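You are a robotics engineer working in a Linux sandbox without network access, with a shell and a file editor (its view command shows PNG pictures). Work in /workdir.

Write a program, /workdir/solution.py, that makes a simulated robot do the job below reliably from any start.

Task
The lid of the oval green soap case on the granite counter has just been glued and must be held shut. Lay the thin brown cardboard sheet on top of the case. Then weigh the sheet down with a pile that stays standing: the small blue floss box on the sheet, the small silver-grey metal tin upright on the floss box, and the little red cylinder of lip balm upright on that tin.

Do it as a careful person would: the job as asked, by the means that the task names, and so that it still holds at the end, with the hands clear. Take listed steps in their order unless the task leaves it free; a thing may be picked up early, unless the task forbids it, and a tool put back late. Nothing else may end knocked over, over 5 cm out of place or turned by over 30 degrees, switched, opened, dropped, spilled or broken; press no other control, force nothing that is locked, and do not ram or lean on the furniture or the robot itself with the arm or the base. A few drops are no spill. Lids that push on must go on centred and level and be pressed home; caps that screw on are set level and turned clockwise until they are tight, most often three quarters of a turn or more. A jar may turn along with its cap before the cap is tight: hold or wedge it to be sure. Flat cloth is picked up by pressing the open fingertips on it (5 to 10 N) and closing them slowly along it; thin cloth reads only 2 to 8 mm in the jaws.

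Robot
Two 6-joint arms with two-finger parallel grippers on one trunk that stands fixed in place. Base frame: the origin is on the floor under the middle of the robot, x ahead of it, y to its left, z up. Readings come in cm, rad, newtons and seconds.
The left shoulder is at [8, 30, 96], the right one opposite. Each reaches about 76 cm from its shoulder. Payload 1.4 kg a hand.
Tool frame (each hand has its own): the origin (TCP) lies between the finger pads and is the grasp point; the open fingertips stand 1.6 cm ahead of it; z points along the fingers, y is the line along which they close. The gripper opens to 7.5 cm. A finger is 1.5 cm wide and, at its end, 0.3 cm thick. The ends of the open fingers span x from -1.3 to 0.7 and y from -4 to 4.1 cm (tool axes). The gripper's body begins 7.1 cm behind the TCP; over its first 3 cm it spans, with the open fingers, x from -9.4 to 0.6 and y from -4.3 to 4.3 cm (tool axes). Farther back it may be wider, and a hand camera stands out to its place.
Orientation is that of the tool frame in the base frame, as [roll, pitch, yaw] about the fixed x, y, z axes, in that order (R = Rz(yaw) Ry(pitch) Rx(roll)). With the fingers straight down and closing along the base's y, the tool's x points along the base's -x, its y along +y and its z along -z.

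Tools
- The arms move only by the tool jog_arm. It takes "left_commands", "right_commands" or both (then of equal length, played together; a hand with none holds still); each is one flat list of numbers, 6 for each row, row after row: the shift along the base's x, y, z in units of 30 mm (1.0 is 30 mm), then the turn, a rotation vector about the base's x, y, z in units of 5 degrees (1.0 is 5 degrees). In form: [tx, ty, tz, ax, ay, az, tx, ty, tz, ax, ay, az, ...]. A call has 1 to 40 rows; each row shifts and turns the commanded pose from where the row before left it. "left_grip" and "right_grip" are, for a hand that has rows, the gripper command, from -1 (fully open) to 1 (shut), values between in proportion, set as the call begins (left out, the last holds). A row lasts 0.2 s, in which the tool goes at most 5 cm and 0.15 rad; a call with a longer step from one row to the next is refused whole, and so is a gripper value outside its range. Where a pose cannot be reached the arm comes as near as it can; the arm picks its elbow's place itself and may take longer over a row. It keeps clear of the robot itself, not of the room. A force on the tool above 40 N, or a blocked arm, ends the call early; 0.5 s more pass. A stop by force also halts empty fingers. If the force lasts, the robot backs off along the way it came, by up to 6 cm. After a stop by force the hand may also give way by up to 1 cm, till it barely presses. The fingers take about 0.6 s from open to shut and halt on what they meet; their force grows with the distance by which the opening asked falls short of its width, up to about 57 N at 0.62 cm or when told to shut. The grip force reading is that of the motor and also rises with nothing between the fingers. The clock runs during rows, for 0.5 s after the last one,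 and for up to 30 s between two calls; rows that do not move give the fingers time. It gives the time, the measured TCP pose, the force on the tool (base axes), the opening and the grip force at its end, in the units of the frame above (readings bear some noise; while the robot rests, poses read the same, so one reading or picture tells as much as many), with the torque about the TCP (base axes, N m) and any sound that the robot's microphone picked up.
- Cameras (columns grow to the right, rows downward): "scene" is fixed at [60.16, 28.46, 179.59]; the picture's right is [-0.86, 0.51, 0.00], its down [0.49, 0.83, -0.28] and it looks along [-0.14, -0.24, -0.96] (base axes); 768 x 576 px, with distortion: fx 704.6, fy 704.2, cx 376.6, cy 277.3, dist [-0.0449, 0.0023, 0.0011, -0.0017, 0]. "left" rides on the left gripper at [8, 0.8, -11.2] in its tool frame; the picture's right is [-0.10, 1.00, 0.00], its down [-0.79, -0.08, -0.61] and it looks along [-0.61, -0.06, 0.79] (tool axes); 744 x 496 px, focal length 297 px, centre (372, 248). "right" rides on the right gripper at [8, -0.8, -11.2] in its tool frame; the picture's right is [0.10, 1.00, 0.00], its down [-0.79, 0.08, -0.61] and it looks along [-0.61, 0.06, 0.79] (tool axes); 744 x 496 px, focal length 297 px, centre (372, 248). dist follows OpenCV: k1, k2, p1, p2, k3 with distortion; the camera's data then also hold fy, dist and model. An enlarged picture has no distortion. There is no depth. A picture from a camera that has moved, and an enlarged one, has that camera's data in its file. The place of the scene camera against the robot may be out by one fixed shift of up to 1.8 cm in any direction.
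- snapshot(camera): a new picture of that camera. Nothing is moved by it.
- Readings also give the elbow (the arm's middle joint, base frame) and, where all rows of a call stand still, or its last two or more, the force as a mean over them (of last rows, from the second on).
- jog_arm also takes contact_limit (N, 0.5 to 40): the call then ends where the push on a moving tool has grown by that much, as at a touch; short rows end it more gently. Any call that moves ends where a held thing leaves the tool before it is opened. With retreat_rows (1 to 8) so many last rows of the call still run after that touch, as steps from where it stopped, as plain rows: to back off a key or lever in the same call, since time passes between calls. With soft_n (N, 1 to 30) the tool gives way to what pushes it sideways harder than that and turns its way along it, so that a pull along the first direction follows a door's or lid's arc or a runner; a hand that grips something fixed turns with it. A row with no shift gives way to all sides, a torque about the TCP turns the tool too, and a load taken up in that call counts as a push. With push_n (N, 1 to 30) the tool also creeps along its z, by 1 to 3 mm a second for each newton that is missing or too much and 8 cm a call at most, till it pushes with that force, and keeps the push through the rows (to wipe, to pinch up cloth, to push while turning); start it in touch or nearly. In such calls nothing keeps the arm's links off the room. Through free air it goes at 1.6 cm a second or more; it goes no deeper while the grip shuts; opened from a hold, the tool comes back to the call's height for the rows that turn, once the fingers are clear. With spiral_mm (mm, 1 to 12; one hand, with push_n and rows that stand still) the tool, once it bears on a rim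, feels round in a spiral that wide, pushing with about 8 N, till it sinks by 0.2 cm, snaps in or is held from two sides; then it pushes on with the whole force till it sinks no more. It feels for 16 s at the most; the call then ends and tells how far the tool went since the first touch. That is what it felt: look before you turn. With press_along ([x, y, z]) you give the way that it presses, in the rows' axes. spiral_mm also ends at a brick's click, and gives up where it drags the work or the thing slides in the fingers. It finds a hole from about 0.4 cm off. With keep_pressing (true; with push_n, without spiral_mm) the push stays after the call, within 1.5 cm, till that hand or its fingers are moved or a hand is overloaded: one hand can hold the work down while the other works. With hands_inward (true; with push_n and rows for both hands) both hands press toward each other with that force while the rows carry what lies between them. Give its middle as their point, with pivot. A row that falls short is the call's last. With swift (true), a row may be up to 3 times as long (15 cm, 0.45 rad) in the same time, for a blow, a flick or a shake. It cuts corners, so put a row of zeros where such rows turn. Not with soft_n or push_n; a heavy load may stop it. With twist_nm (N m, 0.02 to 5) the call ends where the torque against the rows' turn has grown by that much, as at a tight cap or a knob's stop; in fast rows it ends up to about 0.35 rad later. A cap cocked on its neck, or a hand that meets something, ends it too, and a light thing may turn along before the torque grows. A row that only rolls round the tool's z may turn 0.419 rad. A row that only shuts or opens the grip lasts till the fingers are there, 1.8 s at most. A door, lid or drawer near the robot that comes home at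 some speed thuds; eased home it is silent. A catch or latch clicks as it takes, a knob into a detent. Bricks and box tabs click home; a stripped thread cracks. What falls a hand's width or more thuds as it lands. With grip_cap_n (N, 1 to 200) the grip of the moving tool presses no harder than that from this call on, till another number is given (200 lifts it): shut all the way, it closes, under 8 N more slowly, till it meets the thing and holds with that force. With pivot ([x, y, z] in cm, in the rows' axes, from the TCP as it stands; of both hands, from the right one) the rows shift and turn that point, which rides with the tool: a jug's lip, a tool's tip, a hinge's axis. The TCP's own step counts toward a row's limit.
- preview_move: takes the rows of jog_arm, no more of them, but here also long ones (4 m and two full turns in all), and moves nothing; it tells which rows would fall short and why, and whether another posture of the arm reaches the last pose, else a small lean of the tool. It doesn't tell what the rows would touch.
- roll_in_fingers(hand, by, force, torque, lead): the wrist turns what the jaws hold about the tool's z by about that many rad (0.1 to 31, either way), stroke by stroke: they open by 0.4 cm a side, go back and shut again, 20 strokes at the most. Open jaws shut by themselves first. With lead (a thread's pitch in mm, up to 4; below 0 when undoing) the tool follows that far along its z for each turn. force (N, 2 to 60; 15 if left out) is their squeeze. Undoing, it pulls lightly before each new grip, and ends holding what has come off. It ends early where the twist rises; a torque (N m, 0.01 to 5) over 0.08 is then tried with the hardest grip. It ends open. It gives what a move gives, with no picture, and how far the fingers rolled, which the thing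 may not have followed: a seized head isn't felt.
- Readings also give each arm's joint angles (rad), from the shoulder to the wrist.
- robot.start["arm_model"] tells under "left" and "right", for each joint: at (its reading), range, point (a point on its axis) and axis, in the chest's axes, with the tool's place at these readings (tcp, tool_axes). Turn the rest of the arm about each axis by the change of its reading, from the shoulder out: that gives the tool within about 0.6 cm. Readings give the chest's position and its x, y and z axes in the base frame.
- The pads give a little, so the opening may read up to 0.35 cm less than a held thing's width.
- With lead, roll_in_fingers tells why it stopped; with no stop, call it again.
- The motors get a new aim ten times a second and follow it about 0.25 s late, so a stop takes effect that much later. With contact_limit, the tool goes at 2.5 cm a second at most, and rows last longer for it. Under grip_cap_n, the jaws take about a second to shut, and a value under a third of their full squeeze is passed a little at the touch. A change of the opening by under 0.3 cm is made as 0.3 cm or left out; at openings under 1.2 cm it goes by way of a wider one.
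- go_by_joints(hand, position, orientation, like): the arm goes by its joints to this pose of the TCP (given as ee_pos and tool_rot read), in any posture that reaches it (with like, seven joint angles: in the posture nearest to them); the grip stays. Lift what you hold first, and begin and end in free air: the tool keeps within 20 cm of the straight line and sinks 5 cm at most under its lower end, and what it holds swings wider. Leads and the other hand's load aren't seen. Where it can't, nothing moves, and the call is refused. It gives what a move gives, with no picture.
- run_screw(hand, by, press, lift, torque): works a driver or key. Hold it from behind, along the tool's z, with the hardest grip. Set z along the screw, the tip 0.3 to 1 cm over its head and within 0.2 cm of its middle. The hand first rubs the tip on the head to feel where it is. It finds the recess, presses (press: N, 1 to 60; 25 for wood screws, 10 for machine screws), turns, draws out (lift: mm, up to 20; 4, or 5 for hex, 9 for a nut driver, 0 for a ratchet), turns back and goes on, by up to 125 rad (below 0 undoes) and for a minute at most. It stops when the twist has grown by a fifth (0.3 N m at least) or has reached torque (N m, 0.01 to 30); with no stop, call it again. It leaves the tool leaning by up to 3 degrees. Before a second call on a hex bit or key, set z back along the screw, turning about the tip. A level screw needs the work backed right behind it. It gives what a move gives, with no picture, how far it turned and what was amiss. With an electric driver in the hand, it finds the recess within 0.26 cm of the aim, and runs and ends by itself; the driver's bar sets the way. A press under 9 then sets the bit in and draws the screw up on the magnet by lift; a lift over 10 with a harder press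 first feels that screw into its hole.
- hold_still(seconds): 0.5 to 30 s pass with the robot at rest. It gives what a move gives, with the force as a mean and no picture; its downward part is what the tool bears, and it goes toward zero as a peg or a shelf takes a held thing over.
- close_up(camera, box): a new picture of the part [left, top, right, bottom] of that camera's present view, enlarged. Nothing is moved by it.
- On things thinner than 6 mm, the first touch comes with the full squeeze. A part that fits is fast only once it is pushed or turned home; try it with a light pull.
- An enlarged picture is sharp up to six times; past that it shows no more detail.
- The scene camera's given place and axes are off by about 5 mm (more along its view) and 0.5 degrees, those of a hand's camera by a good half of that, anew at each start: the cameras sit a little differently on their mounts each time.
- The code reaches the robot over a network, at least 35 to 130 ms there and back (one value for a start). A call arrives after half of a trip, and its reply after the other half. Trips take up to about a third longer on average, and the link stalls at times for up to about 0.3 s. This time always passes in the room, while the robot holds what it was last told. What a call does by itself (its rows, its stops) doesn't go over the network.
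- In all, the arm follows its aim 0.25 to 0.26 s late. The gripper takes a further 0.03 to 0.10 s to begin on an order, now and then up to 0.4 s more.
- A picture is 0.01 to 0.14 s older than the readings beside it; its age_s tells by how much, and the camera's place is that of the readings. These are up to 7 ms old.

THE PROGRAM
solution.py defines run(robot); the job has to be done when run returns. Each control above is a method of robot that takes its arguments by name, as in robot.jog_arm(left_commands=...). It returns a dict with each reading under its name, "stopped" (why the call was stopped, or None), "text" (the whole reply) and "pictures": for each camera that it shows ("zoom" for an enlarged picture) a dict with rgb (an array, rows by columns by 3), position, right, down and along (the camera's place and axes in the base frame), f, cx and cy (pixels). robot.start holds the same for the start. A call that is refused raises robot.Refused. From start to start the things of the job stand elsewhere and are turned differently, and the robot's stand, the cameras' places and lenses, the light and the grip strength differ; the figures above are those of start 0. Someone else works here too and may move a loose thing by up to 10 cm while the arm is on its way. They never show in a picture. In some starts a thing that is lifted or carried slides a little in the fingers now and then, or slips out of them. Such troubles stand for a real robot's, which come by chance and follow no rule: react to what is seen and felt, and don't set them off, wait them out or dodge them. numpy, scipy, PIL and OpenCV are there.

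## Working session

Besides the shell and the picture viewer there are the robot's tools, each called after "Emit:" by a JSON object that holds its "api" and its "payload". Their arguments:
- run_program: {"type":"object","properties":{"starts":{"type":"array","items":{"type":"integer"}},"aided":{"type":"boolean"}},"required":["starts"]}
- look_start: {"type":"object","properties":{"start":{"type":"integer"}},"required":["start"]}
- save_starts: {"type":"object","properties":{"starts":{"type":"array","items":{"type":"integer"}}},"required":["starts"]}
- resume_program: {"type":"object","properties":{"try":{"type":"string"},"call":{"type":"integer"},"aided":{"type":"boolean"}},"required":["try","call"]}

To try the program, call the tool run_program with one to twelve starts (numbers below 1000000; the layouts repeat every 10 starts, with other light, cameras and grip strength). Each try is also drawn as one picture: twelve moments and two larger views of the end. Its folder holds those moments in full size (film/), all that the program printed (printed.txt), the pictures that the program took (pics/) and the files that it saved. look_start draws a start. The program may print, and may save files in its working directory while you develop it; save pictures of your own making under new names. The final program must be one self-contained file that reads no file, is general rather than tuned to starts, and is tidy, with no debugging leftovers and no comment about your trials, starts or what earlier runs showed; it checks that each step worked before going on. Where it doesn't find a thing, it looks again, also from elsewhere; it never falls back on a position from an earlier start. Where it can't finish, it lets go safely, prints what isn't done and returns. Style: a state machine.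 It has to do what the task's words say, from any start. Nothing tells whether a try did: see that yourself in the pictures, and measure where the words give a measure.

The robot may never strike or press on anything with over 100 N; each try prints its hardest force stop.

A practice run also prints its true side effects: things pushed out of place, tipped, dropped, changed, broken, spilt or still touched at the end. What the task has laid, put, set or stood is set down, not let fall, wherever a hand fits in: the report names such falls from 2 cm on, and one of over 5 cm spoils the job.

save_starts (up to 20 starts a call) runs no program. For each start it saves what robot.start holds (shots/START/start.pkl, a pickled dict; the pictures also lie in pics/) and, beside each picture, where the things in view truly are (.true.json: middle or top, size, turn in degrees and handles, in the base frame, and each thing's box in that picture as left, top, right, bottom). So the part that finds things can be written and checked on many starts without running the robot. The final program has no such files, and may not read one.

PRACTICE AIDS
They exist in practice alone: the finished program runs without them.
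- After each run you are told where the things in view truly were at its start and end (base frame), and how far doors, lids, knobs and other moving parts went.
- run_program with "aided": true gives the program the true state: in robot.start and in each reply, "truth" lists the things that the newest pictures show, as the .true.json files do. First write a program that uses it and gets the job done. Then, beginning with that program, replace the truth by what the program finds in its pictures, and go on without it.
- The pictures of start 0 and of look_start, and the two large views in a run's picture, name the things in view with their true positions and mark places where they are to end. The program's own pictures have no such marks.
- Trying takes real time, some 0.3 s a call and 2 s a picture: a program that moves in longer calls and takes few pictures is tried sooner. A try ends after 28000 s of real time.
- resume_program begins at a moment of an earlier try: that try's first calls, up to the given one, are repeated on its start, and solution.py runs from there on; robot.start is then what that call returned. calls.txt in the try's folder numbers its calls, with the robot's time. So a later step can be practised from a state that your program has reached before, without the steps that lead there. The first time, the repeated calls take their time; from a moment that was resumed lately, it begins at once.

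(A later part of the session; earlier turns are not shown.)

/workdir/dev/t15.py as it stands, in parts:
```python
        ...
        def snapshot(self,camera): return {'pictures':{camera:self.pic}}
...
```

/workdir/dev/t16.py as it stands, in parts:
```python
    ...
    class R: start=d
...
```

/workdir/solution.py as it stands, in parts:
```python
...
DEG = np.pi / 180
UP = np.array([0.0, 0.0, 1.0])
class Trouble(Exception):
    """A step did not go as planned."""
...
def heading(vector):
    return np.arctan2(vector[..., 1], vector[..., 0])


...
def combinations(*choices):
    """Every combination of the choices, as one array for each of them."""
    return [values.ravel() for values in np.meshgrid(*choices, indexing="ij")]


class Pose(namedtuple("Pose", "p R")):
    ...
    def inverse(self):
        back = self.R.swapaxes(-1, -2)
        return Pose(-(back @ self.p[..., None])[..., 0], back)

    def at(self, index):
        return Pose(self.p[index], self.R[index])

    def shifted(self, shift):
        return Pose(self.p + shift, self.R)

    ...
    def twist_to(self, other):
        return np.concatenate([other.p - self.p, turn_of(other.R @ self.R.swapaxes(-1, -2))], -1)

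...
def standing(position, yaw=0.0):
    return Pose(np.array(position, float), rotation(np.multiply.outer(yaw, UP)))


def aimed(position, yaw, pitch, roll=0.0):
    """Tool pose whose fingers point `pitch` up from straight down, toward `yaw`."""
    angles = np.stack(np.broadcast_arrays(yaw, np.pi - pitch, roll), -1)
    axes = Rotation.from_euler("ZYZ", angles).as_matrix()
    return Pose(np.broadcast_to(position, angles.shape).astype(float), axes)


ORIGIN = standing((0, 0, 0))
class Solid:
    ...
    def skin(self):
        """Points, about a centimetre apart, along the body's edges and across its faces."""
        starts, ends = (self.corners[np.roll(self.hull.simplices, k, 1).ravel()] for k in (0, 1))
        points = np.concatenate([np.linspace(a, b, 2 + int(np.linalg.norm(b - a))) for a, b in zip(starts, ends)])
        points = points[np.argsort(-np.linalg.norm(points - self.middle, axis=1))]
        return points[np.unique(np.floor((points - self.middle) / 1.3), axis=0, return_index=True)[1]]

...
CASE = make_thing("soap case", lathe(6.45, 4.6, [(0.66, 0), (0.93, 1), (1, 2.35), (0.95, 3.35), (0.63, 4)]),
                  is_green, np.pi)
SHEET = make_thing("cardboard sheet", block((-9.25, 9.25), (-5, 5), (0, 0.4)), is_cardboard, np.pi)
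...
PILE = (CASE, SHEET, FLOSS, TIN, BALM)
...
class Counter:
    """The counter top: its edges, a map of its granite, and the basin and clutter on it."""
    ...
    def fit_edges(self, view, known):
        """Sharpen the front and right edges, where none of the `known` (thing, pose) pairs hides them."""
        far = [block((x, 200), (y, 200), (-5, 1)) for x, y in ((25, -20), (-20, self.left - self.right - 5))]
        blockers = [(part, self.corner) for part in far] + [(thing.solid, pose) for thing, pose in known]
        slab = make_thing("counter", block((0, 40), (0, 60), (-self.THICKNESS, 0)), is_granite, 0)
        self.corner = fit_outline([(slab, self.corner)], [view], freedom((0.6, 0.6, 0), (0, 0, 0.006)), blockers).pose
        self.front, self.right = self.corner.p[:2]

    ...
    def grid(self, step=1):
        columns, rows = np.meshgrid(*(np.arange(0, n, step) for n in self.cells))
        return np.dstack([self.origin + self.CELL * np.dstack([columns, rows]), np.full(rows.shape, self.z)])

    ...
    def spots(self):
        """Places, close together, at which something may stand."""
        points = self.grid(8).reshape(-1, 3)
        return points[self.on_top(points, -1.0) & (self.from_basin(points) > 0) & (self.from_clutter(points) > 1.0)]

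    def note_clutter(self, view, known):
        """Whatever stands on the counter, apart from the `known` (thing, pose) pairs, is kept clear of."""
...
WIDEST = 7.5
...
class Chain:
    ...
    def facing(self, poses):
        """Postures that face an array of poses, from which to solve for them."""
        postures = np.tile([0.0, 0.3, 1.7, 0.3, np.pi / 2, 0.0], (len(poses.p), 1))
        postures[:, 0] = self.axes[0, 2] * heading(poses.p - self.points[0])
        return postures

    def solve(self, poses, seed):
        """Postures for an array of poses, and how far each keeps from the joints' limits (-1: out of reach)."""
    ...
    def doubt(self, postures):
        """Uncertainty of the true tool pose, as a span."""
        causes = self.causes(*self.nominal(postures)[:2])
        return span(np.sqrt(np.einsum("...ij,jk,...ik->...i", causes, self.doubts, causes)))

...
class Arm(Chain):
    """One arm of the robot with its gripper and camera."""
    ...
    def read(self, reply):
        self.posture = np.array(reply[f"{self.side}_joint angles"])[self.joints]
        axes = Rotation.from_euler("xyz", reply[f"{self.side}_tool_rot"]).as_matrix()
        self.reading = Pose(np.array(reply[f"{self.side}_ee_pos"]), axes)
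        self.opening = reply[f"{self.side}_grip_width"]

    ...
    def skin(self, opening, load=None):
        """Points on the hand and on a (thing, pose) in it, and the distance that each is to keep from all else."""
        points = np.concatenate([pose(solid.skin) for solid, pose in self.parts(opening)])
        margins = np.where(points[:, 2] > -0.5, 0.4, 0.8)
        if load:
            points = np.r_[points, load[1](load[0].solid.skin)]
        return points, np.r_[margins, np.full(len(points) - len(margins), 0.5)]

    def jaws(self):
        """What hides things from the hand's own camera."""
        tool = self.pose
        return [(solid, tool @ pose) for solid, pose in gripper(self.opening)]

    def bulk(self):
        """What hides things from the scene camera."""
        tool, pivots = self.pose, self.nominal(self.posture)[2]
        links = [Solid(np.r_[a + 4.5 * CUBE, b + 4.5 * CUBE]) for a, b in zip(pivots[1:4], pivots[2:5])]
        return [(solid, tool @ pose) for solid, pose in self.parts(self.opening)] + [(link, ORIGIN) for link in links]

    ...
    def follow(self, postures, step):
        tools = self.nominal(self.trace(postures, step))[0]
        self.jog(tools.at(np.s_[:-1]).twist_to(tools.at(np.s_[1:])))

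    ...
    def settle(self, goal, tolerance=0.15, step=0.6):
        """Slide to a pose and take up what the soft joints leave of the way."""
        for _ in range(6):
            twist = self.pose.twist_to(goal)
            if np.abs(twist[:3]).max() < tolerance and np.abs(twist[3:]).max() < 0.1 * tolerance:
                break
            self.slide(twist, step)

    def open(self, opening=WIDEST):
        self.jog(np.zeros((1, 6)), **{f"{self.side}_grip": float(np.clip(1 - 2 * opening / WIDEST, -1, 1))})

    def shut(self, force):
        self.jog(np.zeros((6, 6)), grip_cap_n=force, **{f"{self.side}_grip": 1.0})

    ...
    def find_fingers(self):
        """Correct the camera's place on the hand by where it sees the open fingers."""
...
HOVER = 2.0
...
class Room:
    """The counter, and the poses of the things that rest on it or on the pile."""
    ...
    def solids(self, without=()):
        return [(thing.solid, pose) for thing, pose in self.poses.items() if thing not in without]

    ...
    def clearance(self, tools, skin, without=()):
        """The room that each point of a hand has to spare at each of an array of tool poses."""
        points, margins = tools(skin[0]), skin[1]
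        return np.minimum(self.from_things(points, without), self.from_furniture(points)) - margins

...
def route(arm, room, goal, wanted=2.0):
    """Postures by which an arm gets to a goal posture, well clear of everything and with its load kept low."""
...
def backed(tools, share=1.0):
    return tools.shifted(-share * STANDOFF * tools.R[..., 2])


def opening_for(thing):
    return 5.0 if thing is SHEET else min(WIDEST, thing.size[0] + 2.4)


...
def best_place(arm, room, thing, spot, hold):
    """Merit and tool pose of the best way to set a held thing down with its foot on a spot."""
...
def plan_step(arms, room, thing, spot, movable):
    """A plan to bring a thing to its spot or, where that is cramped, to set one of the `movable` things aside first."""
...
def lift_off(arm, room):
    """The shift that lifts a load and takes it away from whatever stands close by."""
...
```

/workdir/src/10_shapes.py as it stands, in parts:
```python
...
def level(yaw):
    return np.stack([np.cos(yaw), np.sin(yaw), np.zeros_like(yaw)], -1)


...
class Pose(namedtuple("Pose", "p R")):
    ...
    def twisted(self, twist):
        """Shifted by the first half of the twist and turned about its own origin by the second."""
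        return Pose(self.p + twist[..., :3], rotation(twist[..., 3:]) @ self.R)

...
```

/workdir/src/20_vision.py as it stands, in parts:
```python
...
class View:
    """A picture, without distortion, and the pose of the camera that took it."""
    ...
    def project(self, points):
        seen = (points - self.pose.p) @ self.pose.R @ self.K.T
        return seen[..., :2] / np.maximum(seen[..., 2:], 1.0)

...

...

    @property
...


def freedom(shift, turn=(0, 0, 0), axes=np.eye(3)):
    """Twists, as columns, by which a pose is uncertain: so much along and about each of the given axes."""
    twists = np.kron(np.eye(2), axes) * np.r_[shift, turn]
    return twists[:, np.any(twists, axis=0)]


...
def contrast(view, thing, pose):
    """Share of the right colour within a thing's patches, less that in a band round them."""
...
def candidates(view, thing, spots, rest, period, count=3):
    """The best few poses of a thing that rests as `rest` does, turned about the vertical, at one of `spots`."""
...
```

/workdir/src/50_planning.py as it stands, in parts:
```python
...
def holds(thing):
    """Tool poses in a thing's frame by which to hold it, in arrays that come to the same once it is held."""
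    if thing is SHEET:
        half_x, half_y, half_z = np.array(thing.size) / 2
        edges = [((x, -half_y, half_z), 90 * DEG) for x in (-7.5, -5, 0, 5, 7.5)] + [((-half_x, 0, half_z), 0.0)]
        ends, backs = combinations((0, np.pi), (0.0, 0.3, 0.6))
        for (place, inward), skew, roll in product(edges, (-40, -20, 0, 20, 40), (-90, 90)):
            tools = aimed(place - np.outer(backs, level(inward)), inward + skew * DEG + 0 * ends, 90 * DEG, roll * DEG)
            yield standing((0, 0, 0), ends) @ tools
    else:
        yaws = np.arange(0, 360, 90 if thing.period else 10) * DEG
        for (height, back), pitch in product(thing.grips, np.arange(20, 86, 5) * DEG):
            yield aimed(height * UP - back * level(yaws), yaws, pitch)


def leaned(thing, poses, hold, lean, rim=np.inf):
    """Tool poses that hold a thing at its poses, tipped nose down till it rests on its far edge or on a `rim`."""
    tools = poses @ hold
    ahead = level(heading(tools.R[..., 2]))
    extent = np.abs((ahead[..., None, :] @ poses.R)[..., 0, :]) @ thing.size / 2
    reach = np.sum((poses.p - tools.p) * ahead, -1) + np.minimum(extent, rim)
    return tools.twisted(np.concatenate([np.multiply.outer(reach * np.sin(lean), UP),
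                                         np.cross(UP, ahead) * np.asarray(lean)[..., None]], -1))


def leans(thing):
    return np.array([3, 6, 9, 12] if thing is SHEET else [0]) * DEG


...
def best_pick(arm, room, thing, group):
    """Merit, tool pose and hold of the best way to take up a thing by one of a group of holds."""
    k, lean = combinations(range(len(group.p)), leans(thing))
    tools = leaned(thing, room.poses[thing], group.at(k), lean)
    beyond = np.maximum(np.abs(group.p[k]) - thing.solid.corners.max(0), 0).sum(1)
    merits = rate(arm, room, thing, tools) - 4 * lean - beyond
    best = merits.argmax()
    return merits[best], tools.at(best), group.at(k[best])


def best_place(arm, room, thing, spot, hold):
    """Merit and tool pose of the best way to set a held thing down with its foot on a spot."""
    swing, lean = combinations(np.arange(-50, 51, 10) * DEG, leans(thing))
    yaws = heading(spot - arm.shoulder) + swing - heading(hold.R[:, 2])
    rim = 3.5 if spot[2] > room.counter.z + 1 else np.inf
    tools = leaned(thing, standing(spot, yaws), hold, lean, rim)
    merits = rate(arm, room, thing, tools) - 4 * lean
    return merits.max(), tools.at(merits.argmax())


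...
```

```bash
cd /workdir && cat > src/60_job.py <<'EOF'
# ---------------------------------------------------------------- the scene camera

class Overhead:
    """The scene camera: whole pictures, close-ups, and the search for things in them."""

    def __init__(self, robot, arms):
        self.robot, self.arms = robot, arms
        self.whole = View(robot.start["pictures"]["scene"])

    def look(self):
        self.whole = View(self.robot.snapshot(camera="scene")["pictures"]["scene"])
        return self.whole

    def zoom(self, low, high):
        """A close-up that takes in the pixels from `low` to `high`."""
        size = np.array(self.whole.size)
        box = size * np.clip(np.max((high - low + 16) / size), 1 / 6, 1)
        corner = np.clip((low + high - box) / 2, 0, size - box)
        return View(self.robot.close_up(camera="scene", box=np.r_[corner, corner + box].astype(int).tolist())
                    ["pictures"]["zoom"])

    def close_up(self, thing, pose):
        pixels = self.whole.project(pose(thing.solid.corners))
        return self.zoom(pixels.min(0) - 10, pixels.max(0) + 10)

    def blockers(self, room, without):
        return room.solids(without) + [part for arm in self.arms for part in arm.bulk()]

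    def fit(self, view, room, thing, pose, rise=0.0):
        """Fit a thing that rests level at about `pose`."""
        free = freedom((0.5, 0.5, rise), (0, 0, 0.1 * (thing.period > 0 or pose.tilt > 1)))
        return fit_outline([(thing, pose)], [view], free, self.blockers(room, [thing]))

    def search(self, room, thing, rise=0.0):
        """The pose of a thing on the counter, or None."""
        fits = [self.fit(self.whole, room, thing, guess)
                for guess in candidates(self.whole, thing, room.counter.spots(), ORIGIN, thing.period)]
        for rough in sorted(fits, key=lambda fit: -contrast(self.whole, thing, fit.pose) - fit.edge):
            fit = self.fit(self.close_up(thing, rough.pose), room, thing, rough.pose, rise)
            if fit.good:
                return fit.pose
        return None

    def map_room(self):
        """Map the counter from close-ups. Its height follows from how large the sheet looks."""
        room = Room(Counter([self.look()], COUNTER_HEIGHT, (28, -25), (100, 70)))
        sheet = self.search(room, SHEET, rise=1.5)
        if sheet is None:
            raise Trouble("the cardboard sheet is not to be seen")
        rough = room.counter
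        xs, ys = combinations((rough.front, rough.front + 40), (rough.right, rough.left))
        pixels = self.whole.project(np.c_[xs, ys, np.full(4, rough.z)])
        low, high = np.maximum(pixels.min(0), 0), np.minimum(pixels.max(0), self.whole.size)
        half = (high - low) / 2
        tiles = [self.zoom(low + half * k, low + half * k + half) for k in np.array([(0, 0), (0, 1), (1, 0), (1, 1)])]
        room = Room(Counter([self.whole] + tiles, sheet.p[2], (rough.front - 10, rough.right - 10), (100, 70)))
        room.poses[SHEET] = sheet
        room.counter.fit_edges(self.close_up(SHEET, sheet), room.poses.items())
        return room


# ---------------------------------------------------------------- the job

COUNTER_HEIGHT = 86.0
SQUEEZE = 16.0


class State(Enum):
    PREPARE = auto()
    SURVEY = auto()
    PLAN = auto()
    REACH = auto()
    GRASP = auto()
    CARRY = auto()
    ALIGN = auto()
    SET_DOWN = auto()
    RELEASE = auto()
    RECOVER = auto()
    DONE = auto()
    GIVE_UP = auto()


class Job:
    """The state machine. Each state is the method of that name, which returns the next state or raises Trouble."""

    def __init__(self, robot):
        self.robot = robot
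        self.arms = [Arm(robot, side) for side in ("left", "right")]
        self.overhead = Overhead(robot, self.arms)
        self.room = self.task = None
        self.stacked, self.setbacks, self.detours = 1, 0, 0

    def run(self):
        state = State.PREPARE
        while state not in (State.DONE, State.GIVE_UP):
            try:
                state = getattr(self, state.name.lower())()
            except (Trouble, self.robot.Refused) as trouble:
                print(f"{state.name}: {trouble}")
                self.setbacks += 1
                state = State.RECOVER if self.setbacks < 1 else State.GIVE_UP
        if state is State.GIVE_UP:
            print("Not done:", ", ".join(thing.name for thing in PILE[self.stacked:]))

    # ---- helpers

    def travel(self, arm, goal):
        """Bring the tool through free air to a pose."""
        postures, slack = arm.solve(goal.at(None), arm.facing(goal.at(None)))
        if slack[0] < 0:
            raise Trouble(f"the {arm.side} arm can't reach there")
        arm.follow(route(arm, self.room, postures[0]), 1.5 if arm.load else 2.5)

    def rest_posture(self, arm):
        rest = aimed([arm.shoulder * [1, 1, 0] + (18, 0, COUNTER_HEIGHT + 16)], [0.0], 30 * DEG)
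        return arm.solve(rest, arm.facing(rest))[0][0]

    def park(self, arm):
        if np.abs(arm.posture - self.rest_posture(arm)).max() > 0.2:
            arm.follow(route(arm, self.room, self.rest_posture(arm)), 2.5)

    def look(self, arm):
        """A picture from a hand, whose true pose is learnt from it where it shows the granite."""
        view = arm.look()
        load = [(arm.load[0].solid, arm.pose @ arm.load[1])] if arm.load else []
        arm.locate(view, self.room.counter, self.room.solids() + load)
        return view

    def lookouts(self, arm):
        """Postures, high over the counter's front, from which a hand's camera sees much of the granite."""
        counter, side = self.room.counter, np.sign(arm.shoulder[1])
        xs, ys, swings, pitches, rolls = combinations((-6, 0, 6), (4, 12, 20, 30, 40), (-20, 0, 20), (35, 55),
                                                      (-40, 0, 40, 90 * side))
        places = np.c_[counter.front + xs, counter.right + ys, np.full(len(xs), counter.z + 17)]
        tools = aimed(places, heading(places - arm.shoulder) + swings * DEG, pitches * DEG, rolls * DEG)
        postures, slack = arm.solve(tools, arm.facing(tools))
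        clear = self.room.clearance(tools, arm.skin(WIDEST)).min(1)
        granite = counter.grid(25)[counter.granite[::25, ::25] > 0]
        seen = (tools @ arm.mount).inverse()(granite)
        x, y, depth = np.moveaxis(seen, -1, 0)
        shown = ((np.abs(x) < 1.1 * depth) & (-y < 0.75 * depth) & (y < 0.1 * depth) & (depth < 45)).sum(1)
        return postures[(slack > 0.15) & (clear > 4.5) & (shown > 50)]

    def calibrate(self, arm):
        """Look at the granite from wherever the hand's true pose is least known, till it is known everywhere."""
        postures = self.lookouts(arm)
        for _ in range(9):
            doubts = arm.doubt(postures)
            if doubts.max() < 0.42:
                return
            level_roll = np.abs(postures[:, 5]) < 0.5
            k = np.argmax(doubts + 10 * level_roll * (doubts > 2))
            arm.follow(route(arm, self.room, postures[k], wanted=4.5), 2.5)
            self.look(arm)
            postures = np.delete(postures, k, 0)
        if np.median(arm.doubt(postures)) > 0.6:
            raise Trouble(f"the {arm.side} hand can't tell where it is")

    def sight(self, arm, view, things, spread):
        """Fit a group of resting things in a hand's view; the fit is that of the first."""
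        group = [(thing, self.room.poses[thing]) for thing in things]
        load = [(arm.load[0].solid, arm.pose @ arm.load[1])] if arm.load else []
        free = freedom((spread, spread, 0.2), (0, 0, 0.03 * (len(things) == 1 and things[0].period > 0)))
        return fit_outline(group, [view], free, self.room.solids(things) + arm.jaws() + load)

    def check_load(self, arm, view):
        """Make sure that the hand still holds its load, and see how it sits in the fingers."""
        thing, seat = arm.load
        if arm.opening < 0.5 * min(thing.size) - 0.1:
            arm.load = None
            raise Trouble(f"the {thing.name} is not in the fingers")
        tool = arm.pose
        if thing is SHEET:
            view = self.overhead.close_up(thing, tool @ seat)
            blockers = [part for other in self.arms for part in other.bulk()]
            free = freedom((0.5, 0, 0.5), (0, 0.05, 0), tool.R)
        else:
            blockers = arm.jaws() + self.room.solids()
            free = freedom((0.35, 0.07, 0.35), (0.005, 0.06, 0.005), tool.R)
        fit = fit_outline([(thing, tool @ seat)], [view], free, blockers)
        if fit.good:
            arm.load = thing, tool.inverse() @ fit.pose

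    def find_things(self):
        self.overhead.look()
        while self.stacked > 1:
            top = PILE[self.stacked - 1]
            fit = self.overhead.fit(self.overhead.close_up(top, self.room.poses[top]), self.room, top, self.room.poses[top])
            if fit.good:
                self.room.poses[top] = fit.pose
                break
            self.stacked -= 1
        loose = PILE[self.stacked if self.stacked > 1 else 0:]
        for thing in loose:
            self.room.poses.pop(thing, None)
        for thing in loose:
            pose = self.overhead.search(self.room, thing)
            if pose is None:
                raise Trouble(f"the {thing.name} is not to be seen")
            self.room.poses[thing] = pose

    def pile_top(self):
        """Where the foot of the next thing belongs: the floss box over the case's middle, the rest on their support."""
        support = PILE[self.stacked - 1]
        middle = self.room.poses[CASE if support is SHEET else support].p
        return np.r_[middle[:2], self.room.poses[support].p[2] + support.size[2]]

    # ---- states

    def prepare(self):
        for arm in self.arms:
            arm.slide(np.array([-3, 0, 9.5, 0, -10 * DEG, 0]), 2.0)
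            arm.follow(np.array([arm.posture, self.rest_posture(arm)]), 2.5)
            arm.find_fingers()
        self.room = self.overhead.map_room()
        self.find_things()
        self.room.counter.note_clutter(self.overhead.whole, self.room.poses.items())
        for arm in self.arms:
            self.calibrate(arm)
            self.park(arm)
        return State.SURVEY

    def survey(self):
        for arm in self.arms:
            self.park(arm)
        self.find_things()
        return State.DONE if self.stacked == len(PILE) else State.PLAN

    def plan(self):
        thing = PILE[self.stacked]
        movable = PILE[self.stacked:] if thing is not SHEET and self.detours < 3 else ()
        self.task = plan_step(self.arms, self.room, thing, self.pile_top(), movable)
        if self.task is None:
            raise Trouble(f"no hand can bring the {thing.name} to the pile")
        return State.REACH

    def reach(self):
        """Come before the thing with open fingers, and aim them by the hand's camera."""
        arm, thing = self.task.arm, self.task.thing
        arm.open(opening_for(thing))
        self.travel(arm, backed(self.task.pick))
        for share in (1.0, 0.5):
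            arm.settle(backed(self.task.pick, share), 0.2)
            self.aim(arm, thing, 0.4)
        arm.settle(self.task.pick)
        return State.GRASP

    def aim(self, arm, thing, spread):
        view = self.look(arm)
        if thing is SHEET:
            return
        fit = self.sight(arm, view, [thing], spread)
        if fit.good:
            self.task = self.task._replace(pick=fit.pose @ self.room.poses[thing].inverse() @ self.task.pick)
            self.room.poses[thing] = fit.pose

    def grasp(self):
        arm, thing = self.task.arm, self.task.thing
        self.aim(arm, thing, 0.2)
        arm.settle(self.task.pick)
        arm.shut(SQUEEZE)
        pose = self.room.poses.pop(thing)
        seat = self.task.hold.inverse() if thing is SHEET else arm.pose.inverse() @ pose
        arm.load = thing, seat
        arm.slide(np.r_[lift_off(arm, self.room), 0, 0, 0])
        self.check_load(arm, self.look(arm))
        return State.CARRY

    def carry(self):
        arm, thing = self.task.arm, self.task.thing
        merit, place = best_place(arm, self.room, thing, self.task.spot, arm.load[1].inverse())
        if merit == -np.inf:
            raise Trouble(f"the {thing.name} sits askew in the fingers")
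        self.task = self.task._replace(place=place, hold=arm.load[1].inverse())
        self.travel(arm, place.shifted((HOVER + 0.5) * UP))
        return State.ALIGN

    def on_pile(self):
        return self.task.spot[2] > self.room.counter.z + 1

    def target(self, arm):
        """The tool pose, by a new look at the load and the pile, at which the load just rests on its spot."""
        view, task = self.look(arm), self.task
        self.check_load(arm, view)
        goal = task.place @ task.hold.inverse()
        if self.on_pile():
            pile = PILE[self.stacked - 1::-1]
            fit = self.sight(arm, view, pile, 0.3)
            if fit.good:
                goal = goal.shifted(fit.pose.p - self.room.poses[pile[0]].p)
        return goal @ arm.load[1].inverse()

    def align(self):
        arm = self.task.arm
        for height in (HOVER, 1.2, 1.0, 1.0):
            self.goal = self.target(arm)
            miss = arm.pose.twist_to(self.goal)
            if np.hypot(*miss[:2]) < 0.2 and np.hypot(*miss[3:5]) < 1.5 * DEG and miss[2] > -1.6:
                break
            arm.settle(self.goal.shifted(height * UP))
        return State.SET_DOWN

    def set_down(self):
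        arm = self.task.arm
        for _ in range(8):
            twist = arm.pose.twist_to(self.goal)
            if twist[2] > -0.05:
                break
            twist[2] = max(twist[2], -0.6) - 0.03
            arm.slide(twist * [1, 1, 1, 0.5, 0.5, 0.5], 0.3)
        self.target(arm)
        return State.RELEASE

    def release(self):
        arm, thing = self.task.arm, self.task.thing
        rest = standing(self.task.spot, heading((arm.pose @ arm.load[1]).R[:, 0]))
        arm.open(arm.opening + 0.8)
        arm.open(opening_for(thing))
        arm.load, self.room.poses[thing] = None, rest
        arm.slide(arm.pose.twist_to(backed(arm.pose)))
        self.stacked += self.on_pile()
        self.detours += not self.on_pile()
        self.look(arm)
        return State.SURVEY

    def recover(self):
        return State.SURVEY


def run(robot):
    Job(robot).run()
EOF
python3 - <<'EOF'
s=open('/workdir/src/20_vision.py').read()
s=s.replace('''# Shares: of the visible outline that lies on edges, of the visible area with the right colour, of the area in view.
Fit = namedtuple("Fit", "pose edge colour visible")
''','''class Fit(namedtuple("Fit", "pose edge colour visible")):
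    """A pose, and the shares of its visible outline on edges, of its visible area in colour, and of its area in view."""

    @property
    def good(self):
        return self.edge > 0.4 and self.colour > 0.4 and self.visible > 0.25
''')
open('/workdir/src/20_vision.py','w').write(s)
EOF
cat > build.sh <<'EOF'
#!/bin/sh
cd /workdir && cat src/[0-9]*.py > solution.py
[ "$1" = dev ] && cat dev/debug.py >> solution.py
python3 -m py_compile solution.py && wc -l solution.py
EOF
chmod +x build.sh
cat > dev/debug.py <<'EOF'


# ======== dev wrapper
import pickle, time, traceback
np.set_printoptions(precision=2, suppress=True, linewidth=200)
LOG, FITS, STATE = [], [], {'truth': None, 'state': '', 'n': 0}
def say(*a):
    LOG.append(' '.join(str(x) for x in a))
_vinit = View.__init__
def vinit(self, picture):
    _vinit(self, picture); self.picture = picture; self.truth = STATE['truth']; self.call = STATE['n']
View.__init__ = vinit
_fit = fit_outline
def fit_outline(group, views, free, blockers=()):
    f = _fit(group, views, free, blockers)
    v = views[0]; kind = 'hand' if v.size[0] == 744 else 'zoom' if v.K[0, 0] > 900 else 'scene'
    tw = group[0][1].twist_to(f.pose)
    if kind != 'scene':
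        say(f"   fit#{len(FITS)} {kind} {group[0][0].name}x{len(group)} d{tw[:3]} r{np.degrees(tw[3:]).round(1)} e{f.edge:.2f} c{f.colour:.2f} v{f.visible:.2f}{'' if f.good else ' BAD'}")
    FITS.append(dict(state=STATE['state'], kind=kind, picture=v.picture, pose=tuple(v.pose), group=[(t.name, tuple(p)) for t, p in group], free=free,
                     blockers=[(s.corners, tuple(p)) for s, p in blockers], fit=(tuple(f.pose), *f[1:]), truth=v.truth))
    return f
_locate = Arm.locate
def locate(self, view, counter, blockers):
    before, d = self.pose, self.doubt(self.posture)
    ok = _locate(self, view, counter, blockers)
    tw = before.twist_to(self.pose)
    say(f"   locate {self.side} {'ok' if ok else '--'} doubt {d:.2f} d{tw[:3]} r{np.degrees(tw[3:]).round(1)}")
    return ok
Arm.locate = locate
_slide = Arm.slide
def slide(self, twist, step=0.6):
    before = self.pose
    _slide(self, twist, step)
    got = before.twist_to(self.pose)
    say(f"     slide {twist[:3]} {np.degrees(twist[3:]).round(1)} got {got[:3]} {np.degrees(got[3:]).round(1)}")
Arm.slide = slide
class Spy:
    def __init__(self, robot):
        self.robot, self.start, self.Refused = robot, robot.start, robot.Refused
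        STATE['truth'] = robot.start.get('truth')
    def __getattr__(self, name):
        def call(**k):
            r = getattr(self.robot, name)(**k); STATE['n'] += 1
            if r.get('truth') is not None: STATE['truth'] = r['truth']
            if r.get('clock'): STATE['clock'] = r['clock']
            for word in ('out of reach', 'thud', 'sound', 'heard'):
                if word in r.get('text', ''): say('   !!', STATE['n'], [l for l in r['text'].split('\n') if word in l][0][:200]); break
            if r.get('stopped'): say('   !! stopped', r['stopped'])
            return r
        return call
def wrap(name):
    f = getattr(Job, name)
    def g(self):
        STATE['state'] = name; say(f"{name.upper()} call {STATE['n']} t={STATE.get('clock', 0):.0f}")
        try:
            out = f(self)
        except Trouble as t:
            say('  TROUBLE', t); raise
        t = self.task
        if name == 'plan': say(f"  {t.thing.name} {t.arm.side} merit {t.merit:.2f} hold {t.hold.p} yaw {np.degrees(heading(t.pick.R[:, 2])):.0f}>{np.degrees(heading(t.place.R[:, 2])):.0f} pitch {180 - np.degrees(t.pick.tilt):.0f} spot {t.spot}")
        if name == 'grasp': say(f"  opening {t.arm.opening}")
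        return out
    setattr(Job, name, g)
for s in State:
    if hasattr(Job, s.name.lower()): wrap(s.name.lower())
def run(robot):
    t0 = time.time(); job = None
    try:
        job = Job(Spy(robot)); job.run()
    except Exception:
        print(traceback.format_exc()[-700:])
    open('log.txt', 'w').write('\n'.join(LOG) + '\n')
    pickle.dump(FITS, open('fits.pkl', 'wb'))
    print(f"stacked {job.stacked} setbacks {job.setbacks} detours {job.detours} calls {STATE['n']} real {time.time() - t0:.0f}s")
EOF
./build.sh dev
```

```text
1485 solution.py
```

Emit:
{"api": "run_program", "payload": {"starts": [1], "aided": true}}

```text
start 1: the program ran to its end; ended at 108 s after 60 calls; force stops 0; side effects: none; picture: runs/008_start1/film.png
truly, at the start (base frame, cm): cardboard sheet middle [45.5, 18.2, 86.2], turned -90.0 degrees; soap box middle [64.0, 10.1, 88.0], turned 179.0 degrees; floss box middle [53.3, 48.0, 87.5], turned -86.0 degrees; small tin middle [51.9, 36.1, 89.5], turned 13.0 degrees; lip balm middle [49.0, 29.1, 89.0], turned -90.0 degrees; body lotion bottle middle [50.0, 56.0, 93.3], turned -40.0 degrees; body lotion pump middle [49.7, 55.6, 103.0], slid to -0.0 (shut 0.0, open 1.3); hand wash bottle middle [57.5, 56.2, 91.8], turned -10.0 degrees; hand wash pump middle [57.4, 55.9, 100.0], slid to -0.0 (shut 0.0, open 1.3); stand mirror glass middle [56.5, -37.5, 58.5], turned to 0.0 degrees (shut -30.0, open 45.0); soap tub middle [68.5, 53.6, 89.0], turned -90.0 degrees; round soap cake middle [68.5, 53.6, 90.5], turned -90.0 degrees; cleaning alcohol bottle middle [64.5, -45.2, 64.4], turned -100.0 degrees; bag of rags middle [60.8, -54.8, 66.5]; wooden box middle [46.5, -48.2, 55.0], turned -87.0 degrees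; stand mirror middle [56.3, -37.5, 54.3], turned -82.0 degrees
truly, at the end (base frame, cm): cardboard sheet middle [45.5, 18.2, 86.2], turned -90.0 degrees; soap box middle [64.0, 10.1, 88.0], turned 179.0 degrees; floss box middle [53.3, 48.0, 87.5], turned -86.0 degrees; small tin middle [51.9, 36.1, 89.5], turned 13.0 degrees; lip balm middle [49.0, 29.1, 89.0], turned -90.0 degrees; body lotion pump middle [49.7, 55.6, 103.0], slid to -0.0 (shut 0.0, open 1.3); body lotion bottle middle [50.0, 56.0, 93.3], turned -40.0 degrees; soap sliver middle [83.0, 10.0, 86.3], turned -90.0 degrees; hand wash pump middle [57.4, 55.9, 100.0], slid to -0.0 (shut 0.0, open 1.3)
truly, parts that move: body lotion pump slides from 0 (shut) to 13 (open) mm: -0 at the start, -0 to -0 on the way, -0 at the end; hand wash pump slides from 0 (shut) to 13 (open) mm: -0 at the start, -0 to -0 on the way, -0 at the end; stand mirror glass turns from -30 (shut) to 45 (open) degrees: 0 at the start, 0 to 0 on the way, 0 at the end; washbasin tap turns from 0 (shut) to 120 (open) degrees: 0 at the start, 0 to 0 on the way, 0 at the end
GRASP: the cardboard sheet is not in the fingers
Not done: cardboard sheet, floss box, tin, lip balm
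stacked 1 setbacks 1 detours 0 calls 60 real 173s
```

```bash
cd /workdir && cat runs/008_start1/log.txt | cut -c1-170
```

```text
PREPARE call 0 t=0
     slide [-3.   0.   9.5] [  0. -10.   0.] got [-3.05  0.    9.15] [-0.  -9.4  0. ]
   fit#0 hand fingerx2 d[ 0.57 -0.06 -0.58] r[-0.1 -0.2  0.2] e0.57 c1.00 v0.59
     slide [-3.   0.   9.5] [  0. -10.   0.] got [-3.01  0.    9.09] [ 0.  -9.1  0.2]
   fit#1 hand fingerx2 d[ 0.25 -0.1  -0.5 ] r[ 0.  -0.2  0. ] e0.59 c1.00 v0.54
   fit#5 zoom cardboard sheetx1 d[-0.3   0.3  -1.41] r[0.  0.  0.1] e0.66 c1.00 v1.00
   fit#6 zoom counterx1 d[0. 0. 0.] r[0. 0. 0.] e0.00 c0.00 v0.00 BAD
   fit#10 zoom soap casex1 d[ 0.09 -0.05  0.  ] r[ 0.   0.  -0.5] e0.67 c1.00 v1.00
   fit#14 zoom cardboard sheetx1 d[0.01 0.03 0.  ] r[0.  0.  0.1] e0.62 c1.00 v1.00
   fit#18 zoom floss boxx1 d[-0.    0.04  0.  ] r[ 0.   0.  -0.1] e0.50 c0.91 v1.00
   fit#22 zoom tinx1 d[0.19 0.06 0.  ] r[0. 0. 0.] e0.58 c1.00 v1.00
   fit#24 zoom lip balmx1 d[-0.05  0.03  0.  ] r[0. 0. 0.] e0.74 c1.00 v1.00
   locate left -- doubt 6.80 d[0. 0. 0.] r[0. 0. 0.]
   locate left ok doubt 6.79 d[ 1.44  0.78 -2.  ] r[-0.4  3.2  3.2]
   locate left ok doubt 2.20 d[ 1.04  0.04 -0.02] r[ 0.5 -1.  -0. ]
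   locate left ok doubt 1.07 d[0.15 0.15 0.02] r[-0.8  0.2 -0.4]
   locate left ok doubt 0.56 d[ 0.04 -0.02 -0.02] r[-0.   0.  -0.1]
   locate right ok doubt 7.42 d[ 1.85  0.23 -2.14] r[-3.2 -1.1  2.6]
   locate right ok doubt 1.99 d[-0.1   0.06 -0.2 ] r[ 0.7 -0.  -0.2]
   locate right ok doubt 0.68 d[-0.31  0.07 -0.11] r[-0.1  0.1  0.2]
SURVEY call 37 t=71
   fit#28 zoom soap casex1 d[ 0.09 -0.05  0.  ] r[ 0.   0.  -0.5] e0.69 c1.00 v1.00
   fit#32 zoom cardboard sheetx1 d[-0.01  0.02  0.  ] r[0. 0. 0.] e0.66 c1.00 v1.00
   fit#36 zoom floss boxx1 d[-0.    0.04  0.  ] r[ 0.   0.  -0.1] e0.50 c0.91 v1.00
   fit#40 zoom tinx1 d[0.2  0.06 0.  ] r[0. 0. 0.] e0.57 c1.00 v1.00
   fit#42 zoom lip balmx1 d[-0.05  0.04  0.  ] r[0. 0. 0.] e0.75 c1.00 v1.00
PLAN call 43 t=71
  cardboard sheet right merit -1.49 hold [-7.5  5.   0.2] yaw 40>74 pitch 78 spot [65.59 10.81 88.59]
REACH call 43 t=71
     slide [0.08 0.33 0.04] [ 0.3 -0.6  1. ] got [-0.04  0.47 -0.04] [ 0.  -0.7  0.9]
   locate right ok doubt 0.67 d[ 0.3   0.3  -0.31] r[0.4 0.  0.9]
     slide [ 2.37  1.8  -0.35] [-0.3  0.1 -0.8] got [2.06 2.11 0.03] [ 0.3 -0.3 -0.4]
     slide [ 0.31 -0.31 -0.37] [-0.6  0.4 -0.4] got [ 0.38 -0.26 -0.36] [-0.5  0.3 -0.1]
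   locate right ok doubt 0.31 d[ 0.01  0.13 -0.06] r[0.1 0.  0.2]
     slide [ 2.46  2.04 -0.7 ] [-0.5  0.1 -0.5] got [ 2.29  1.93 -0.6 ] [-0.3  0.1 -0.7]
     slide [ 0.17  0.11 -0.1 ] [-0.1  0.   0.2] got [ 0.15  0.11 -0.28] [-0.1  0.1  0. ]
     slide [ 0.02 -0.    0.19] [-0.1 -0.1  0.2] got [ 0.1  -0.   -0.16] [-1.   0.   0.2]
     slide [-0.08  0.    0.35] [ 1.  -0.1 -0. ] got [-0.02  0.05  0.14] [ 0.6 -0.1 -0. ]
     slide [-0.06 -0.05  0.21] [ 0.4 -0.1  0. ] got [-0.01  0.01  0.02] [ 0.1  0.1 -0. ]
     slide [-0.05 -0.06  0.19] [ 0.3 -0.2  0. ] got [-0.12  0.04  0.2 ] [ 0.4 -0.4  0.2]
GRASP call 56 t=100
   locate right ok doubt 0.21 d[ 0.02  0.04 -0.04] r[ 0.  -0.   0.1]
     slide [-0.  -1.5  2. ] [0. 0. 0.] got [-0.02 -1.33  2.07] [ 0.6 -0.1 -0. ]
   locate right ok doubt 0.16 d[-0.03  0.02 -0.01] r[0.  0.  0.1]
  TROUBLE the cardboard sheet is not in the fingers
```

View /workdir/runs/008_start1/film.png

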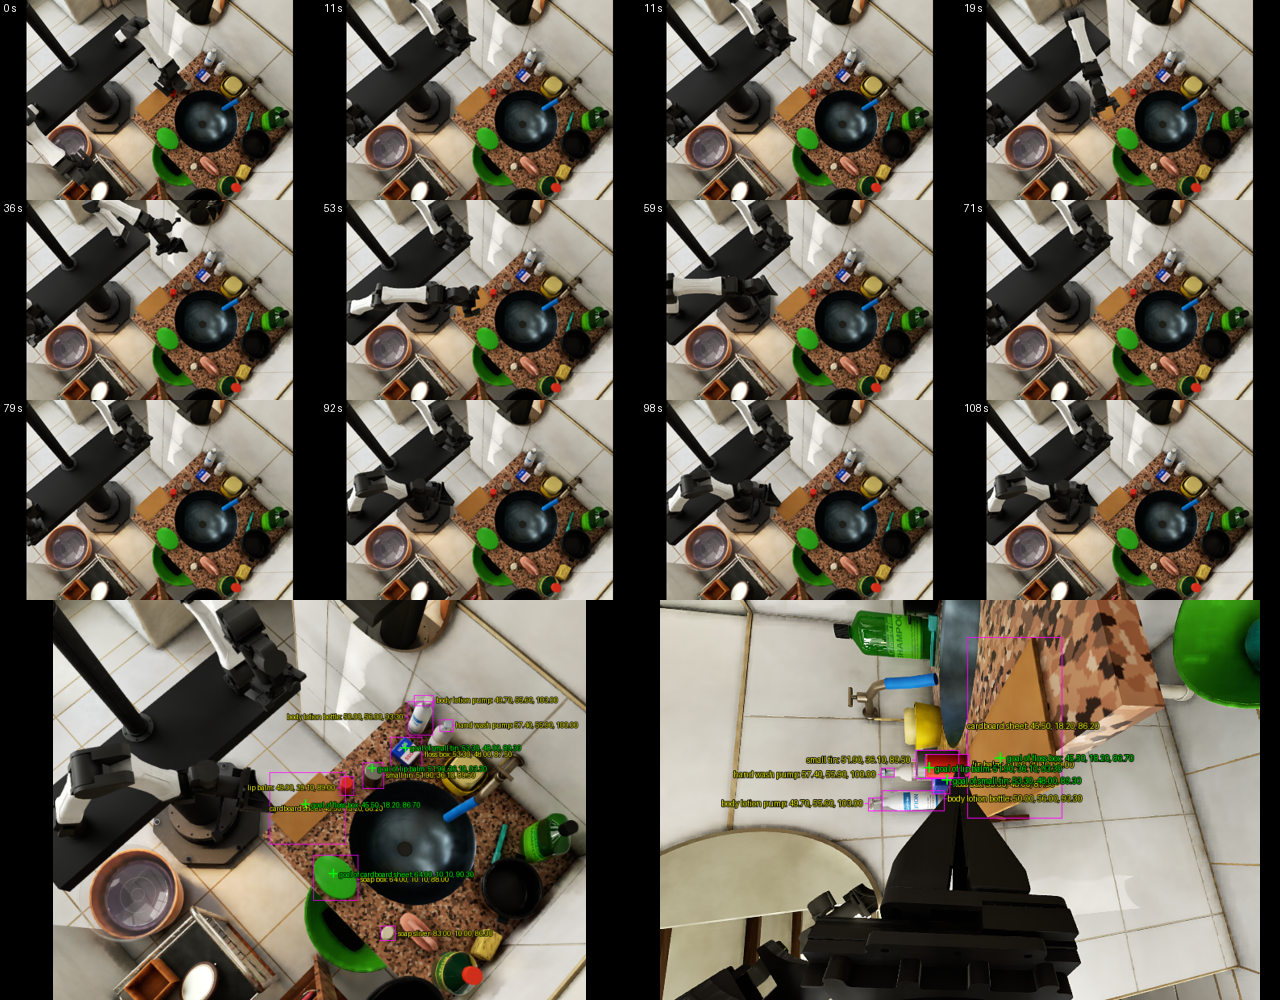

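```bash
cd /workdir && python3 - <<'EOF'
s=open('src/50_planning.py').read()
s=s.replace("(-40, -20, 0, 20, 40), (-90, 90))","(-20, -10, 0, 10, 20), (-90, 90))")
old=s[s.index("def leaned("):s.index("def leans(")]
new='''def leaned(tools, lean, rise):
    """Tool poses tipped nose down and raised."""
    across = np.cross(UP, level(heading(tools.R[..., 2])))
    return tools.twisted(np.c_[np.outer(rise, UP), across * lean[:, None]])


'''
s=s.replace(old,new)
s=s.replace("tools = leaned(thing, room.poses[thing], group.at(k), lean)","tools = leaned(room.poses[thing] @ group.at(k), lean, np.minimum(10 * lean, 0.9))")
s=s.replace('''    rim = 3.5 if spot[2] > room.counter.z + 1 else np.inf
    tools = leaned(thing, standing(spot, yaws), hold, lean, rim)
''','''    far_edge = 3.5 if spot[2] > room.counter.z + 1 else 7.0
    tools = leaned(standing(spot, yaws) @ hold, lean, (far_edge - hold.p @ hold.R[:, 2]) * np.sin(lean))
''')
open('src/50_planning.py','w').write(s)
s=open('src/60_job.py').read()
s=s.replace("room.counter.fit_edges(self.close_up(SHEET, sheet), room.poses.items())","room.counter.fit_edges(self.whole, room.poses.items())")
open('src/60_job.py','w').write(s)
EOF
python3 dev/t16.py 1 5 9 | cut -d'|' -f1-2; ./build.sh dev
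```

```text
1: | r -1.3-0.3 [ 7.5 -5. ] y20 p78 > y55 p87 4s 
5: | r -1.8-0.5 [ 7.5 -5. ] y0 p78 > y59 p87 3s 
9: | r -1.2-0.4 [ 7.5 -5. ] y0 p78 > y42 p87 5s 
1481 solution.py
```

Emit:
{"api": "run_program", "payload": {"starts": [1], "aided": true}}

```text
start 1: the program ran to its end; ended at 215 s after 112 calls; force stops 0; side effects: none; picture: runs/009_start1/film.png
truly, at the start (base frame, cm): cardboard sheet middle [45.5, 18.2, 86.2], turned -90.0 degrees; soap box middle [64.0, 10.1, 88.0], turned 179.0 degrees; floss box middle [53.3, 48.0, 87.5], turned -86.0 degrees; small tin middle [51.9, 36.1, 89.5], turned 13.0 degrees; lip balm middle [49.0, 29.1, 89.0], turned -90.0 degrees; body lotion bottle middle [50.0, 56.0, 93.3], turned -40.0 degrees; body lotion pump middle [49.7, 55.6, 103.0], slid to -0.0 (shut 0.0, open 1.3); hand wash bottle middle [57.5, 56.2, 91.8], turned -10.0 degrees; hand wash pump middle [57.4, 55.9, 100.0], slid to -0.0 (shut 0.0, open 1.3); stand mirror glass middle [56.5, -37.5, 58.5], turned to 0.0 degrees (shut -30.0, open 45.0); soap tub middle [68.5, 53.6, 89.0], turned -90.0 degrees; round soap cake middle [68.5, 53.6, 90.5], turned -90.0 degrees; cleaning alcohol bottle middle [64.5, -45.2, 64.4], turned -100.0 degrees; bag of rags middle [60.8, -54.8, 66.5]; wooden box middle [46.5, -48.2, 55.0], turned -87.0 degrees; stand mirror middle [56.3, -37.5, 54.3], turned -82.0 degrees
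truly, at the end (base frame, cm): cardboard sheet middle [64.0, 10.1, 90.2], turned -65.0 degrees; soap box middle [64.0, 10.1, 88.0], turned 179.0 degrees; floss box middle [53.3, 48.0, 87.5], turned -86.0 degrees; small tin middle [51.2, 42.2, 89.5], turned 23.0 degrees; lip balm middle [49.0, 29.3, 89.0], turned -89.0 degrees; body lotion bottle middle [50.0, 56.0, 93.3], turned -40.0 degrees; hand wash bottle middle [57.5, 56.2, 91.8], turned -10.0 degrees; hand wash pump middle [57.4, 55.9, 100.0], slid to -0.0 (shut 0.0, open 1.3); body lotion pump middle [49.7, 55.6, 103.0], slid to -0.0 (shut 0.0, open 1.3); round soap cake middle [68.5, 53.6, 90.5], turned -90.0 degrees; soap tub middle [68.5, 53.6, 89.0], turned -90.0 degrees; washbasin tap middle [75.7, 53.0, 107.1], turned to 0.0 degrees (shut 0.0, open 120.0); small brush middle [88.1, 47.3, 87.0], turned -65.0 degrees; soap sliver middle [83.0, 10.0, 86.3], turned -90.0 degrees; nail brush middle [88.2, 15.5, 88.8], turned 0.0 degrees; small pot middle [96.5, 38.8, 89.8], turned -65.0 degrees
truly, parts that move: body lotion pump slides from 0 (shut) to 13 (open) mm: -0 at the start, -0 to -0 on the way, -0 at the end; hand wash pump slides from 0 (shut) to 13 (open) mm: -0 at the start, -0 to -0 on the way, -0 at the end; stand mirror glass turns from -30 (shut) to 45 (open) degrees: 0 at the start, 0 to 0 on the way, 0 at the end; washbasin tap turns from 0 (shut) to 120 (open) degrees: 0 at the start, 0 to 0 on the way, 0 at the end
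GRASP: the tin is not in the fingers
Not done: floss box, tin, lip balm
stacked 2 setbacks 1 detours 0 calls 112 real 388s
```

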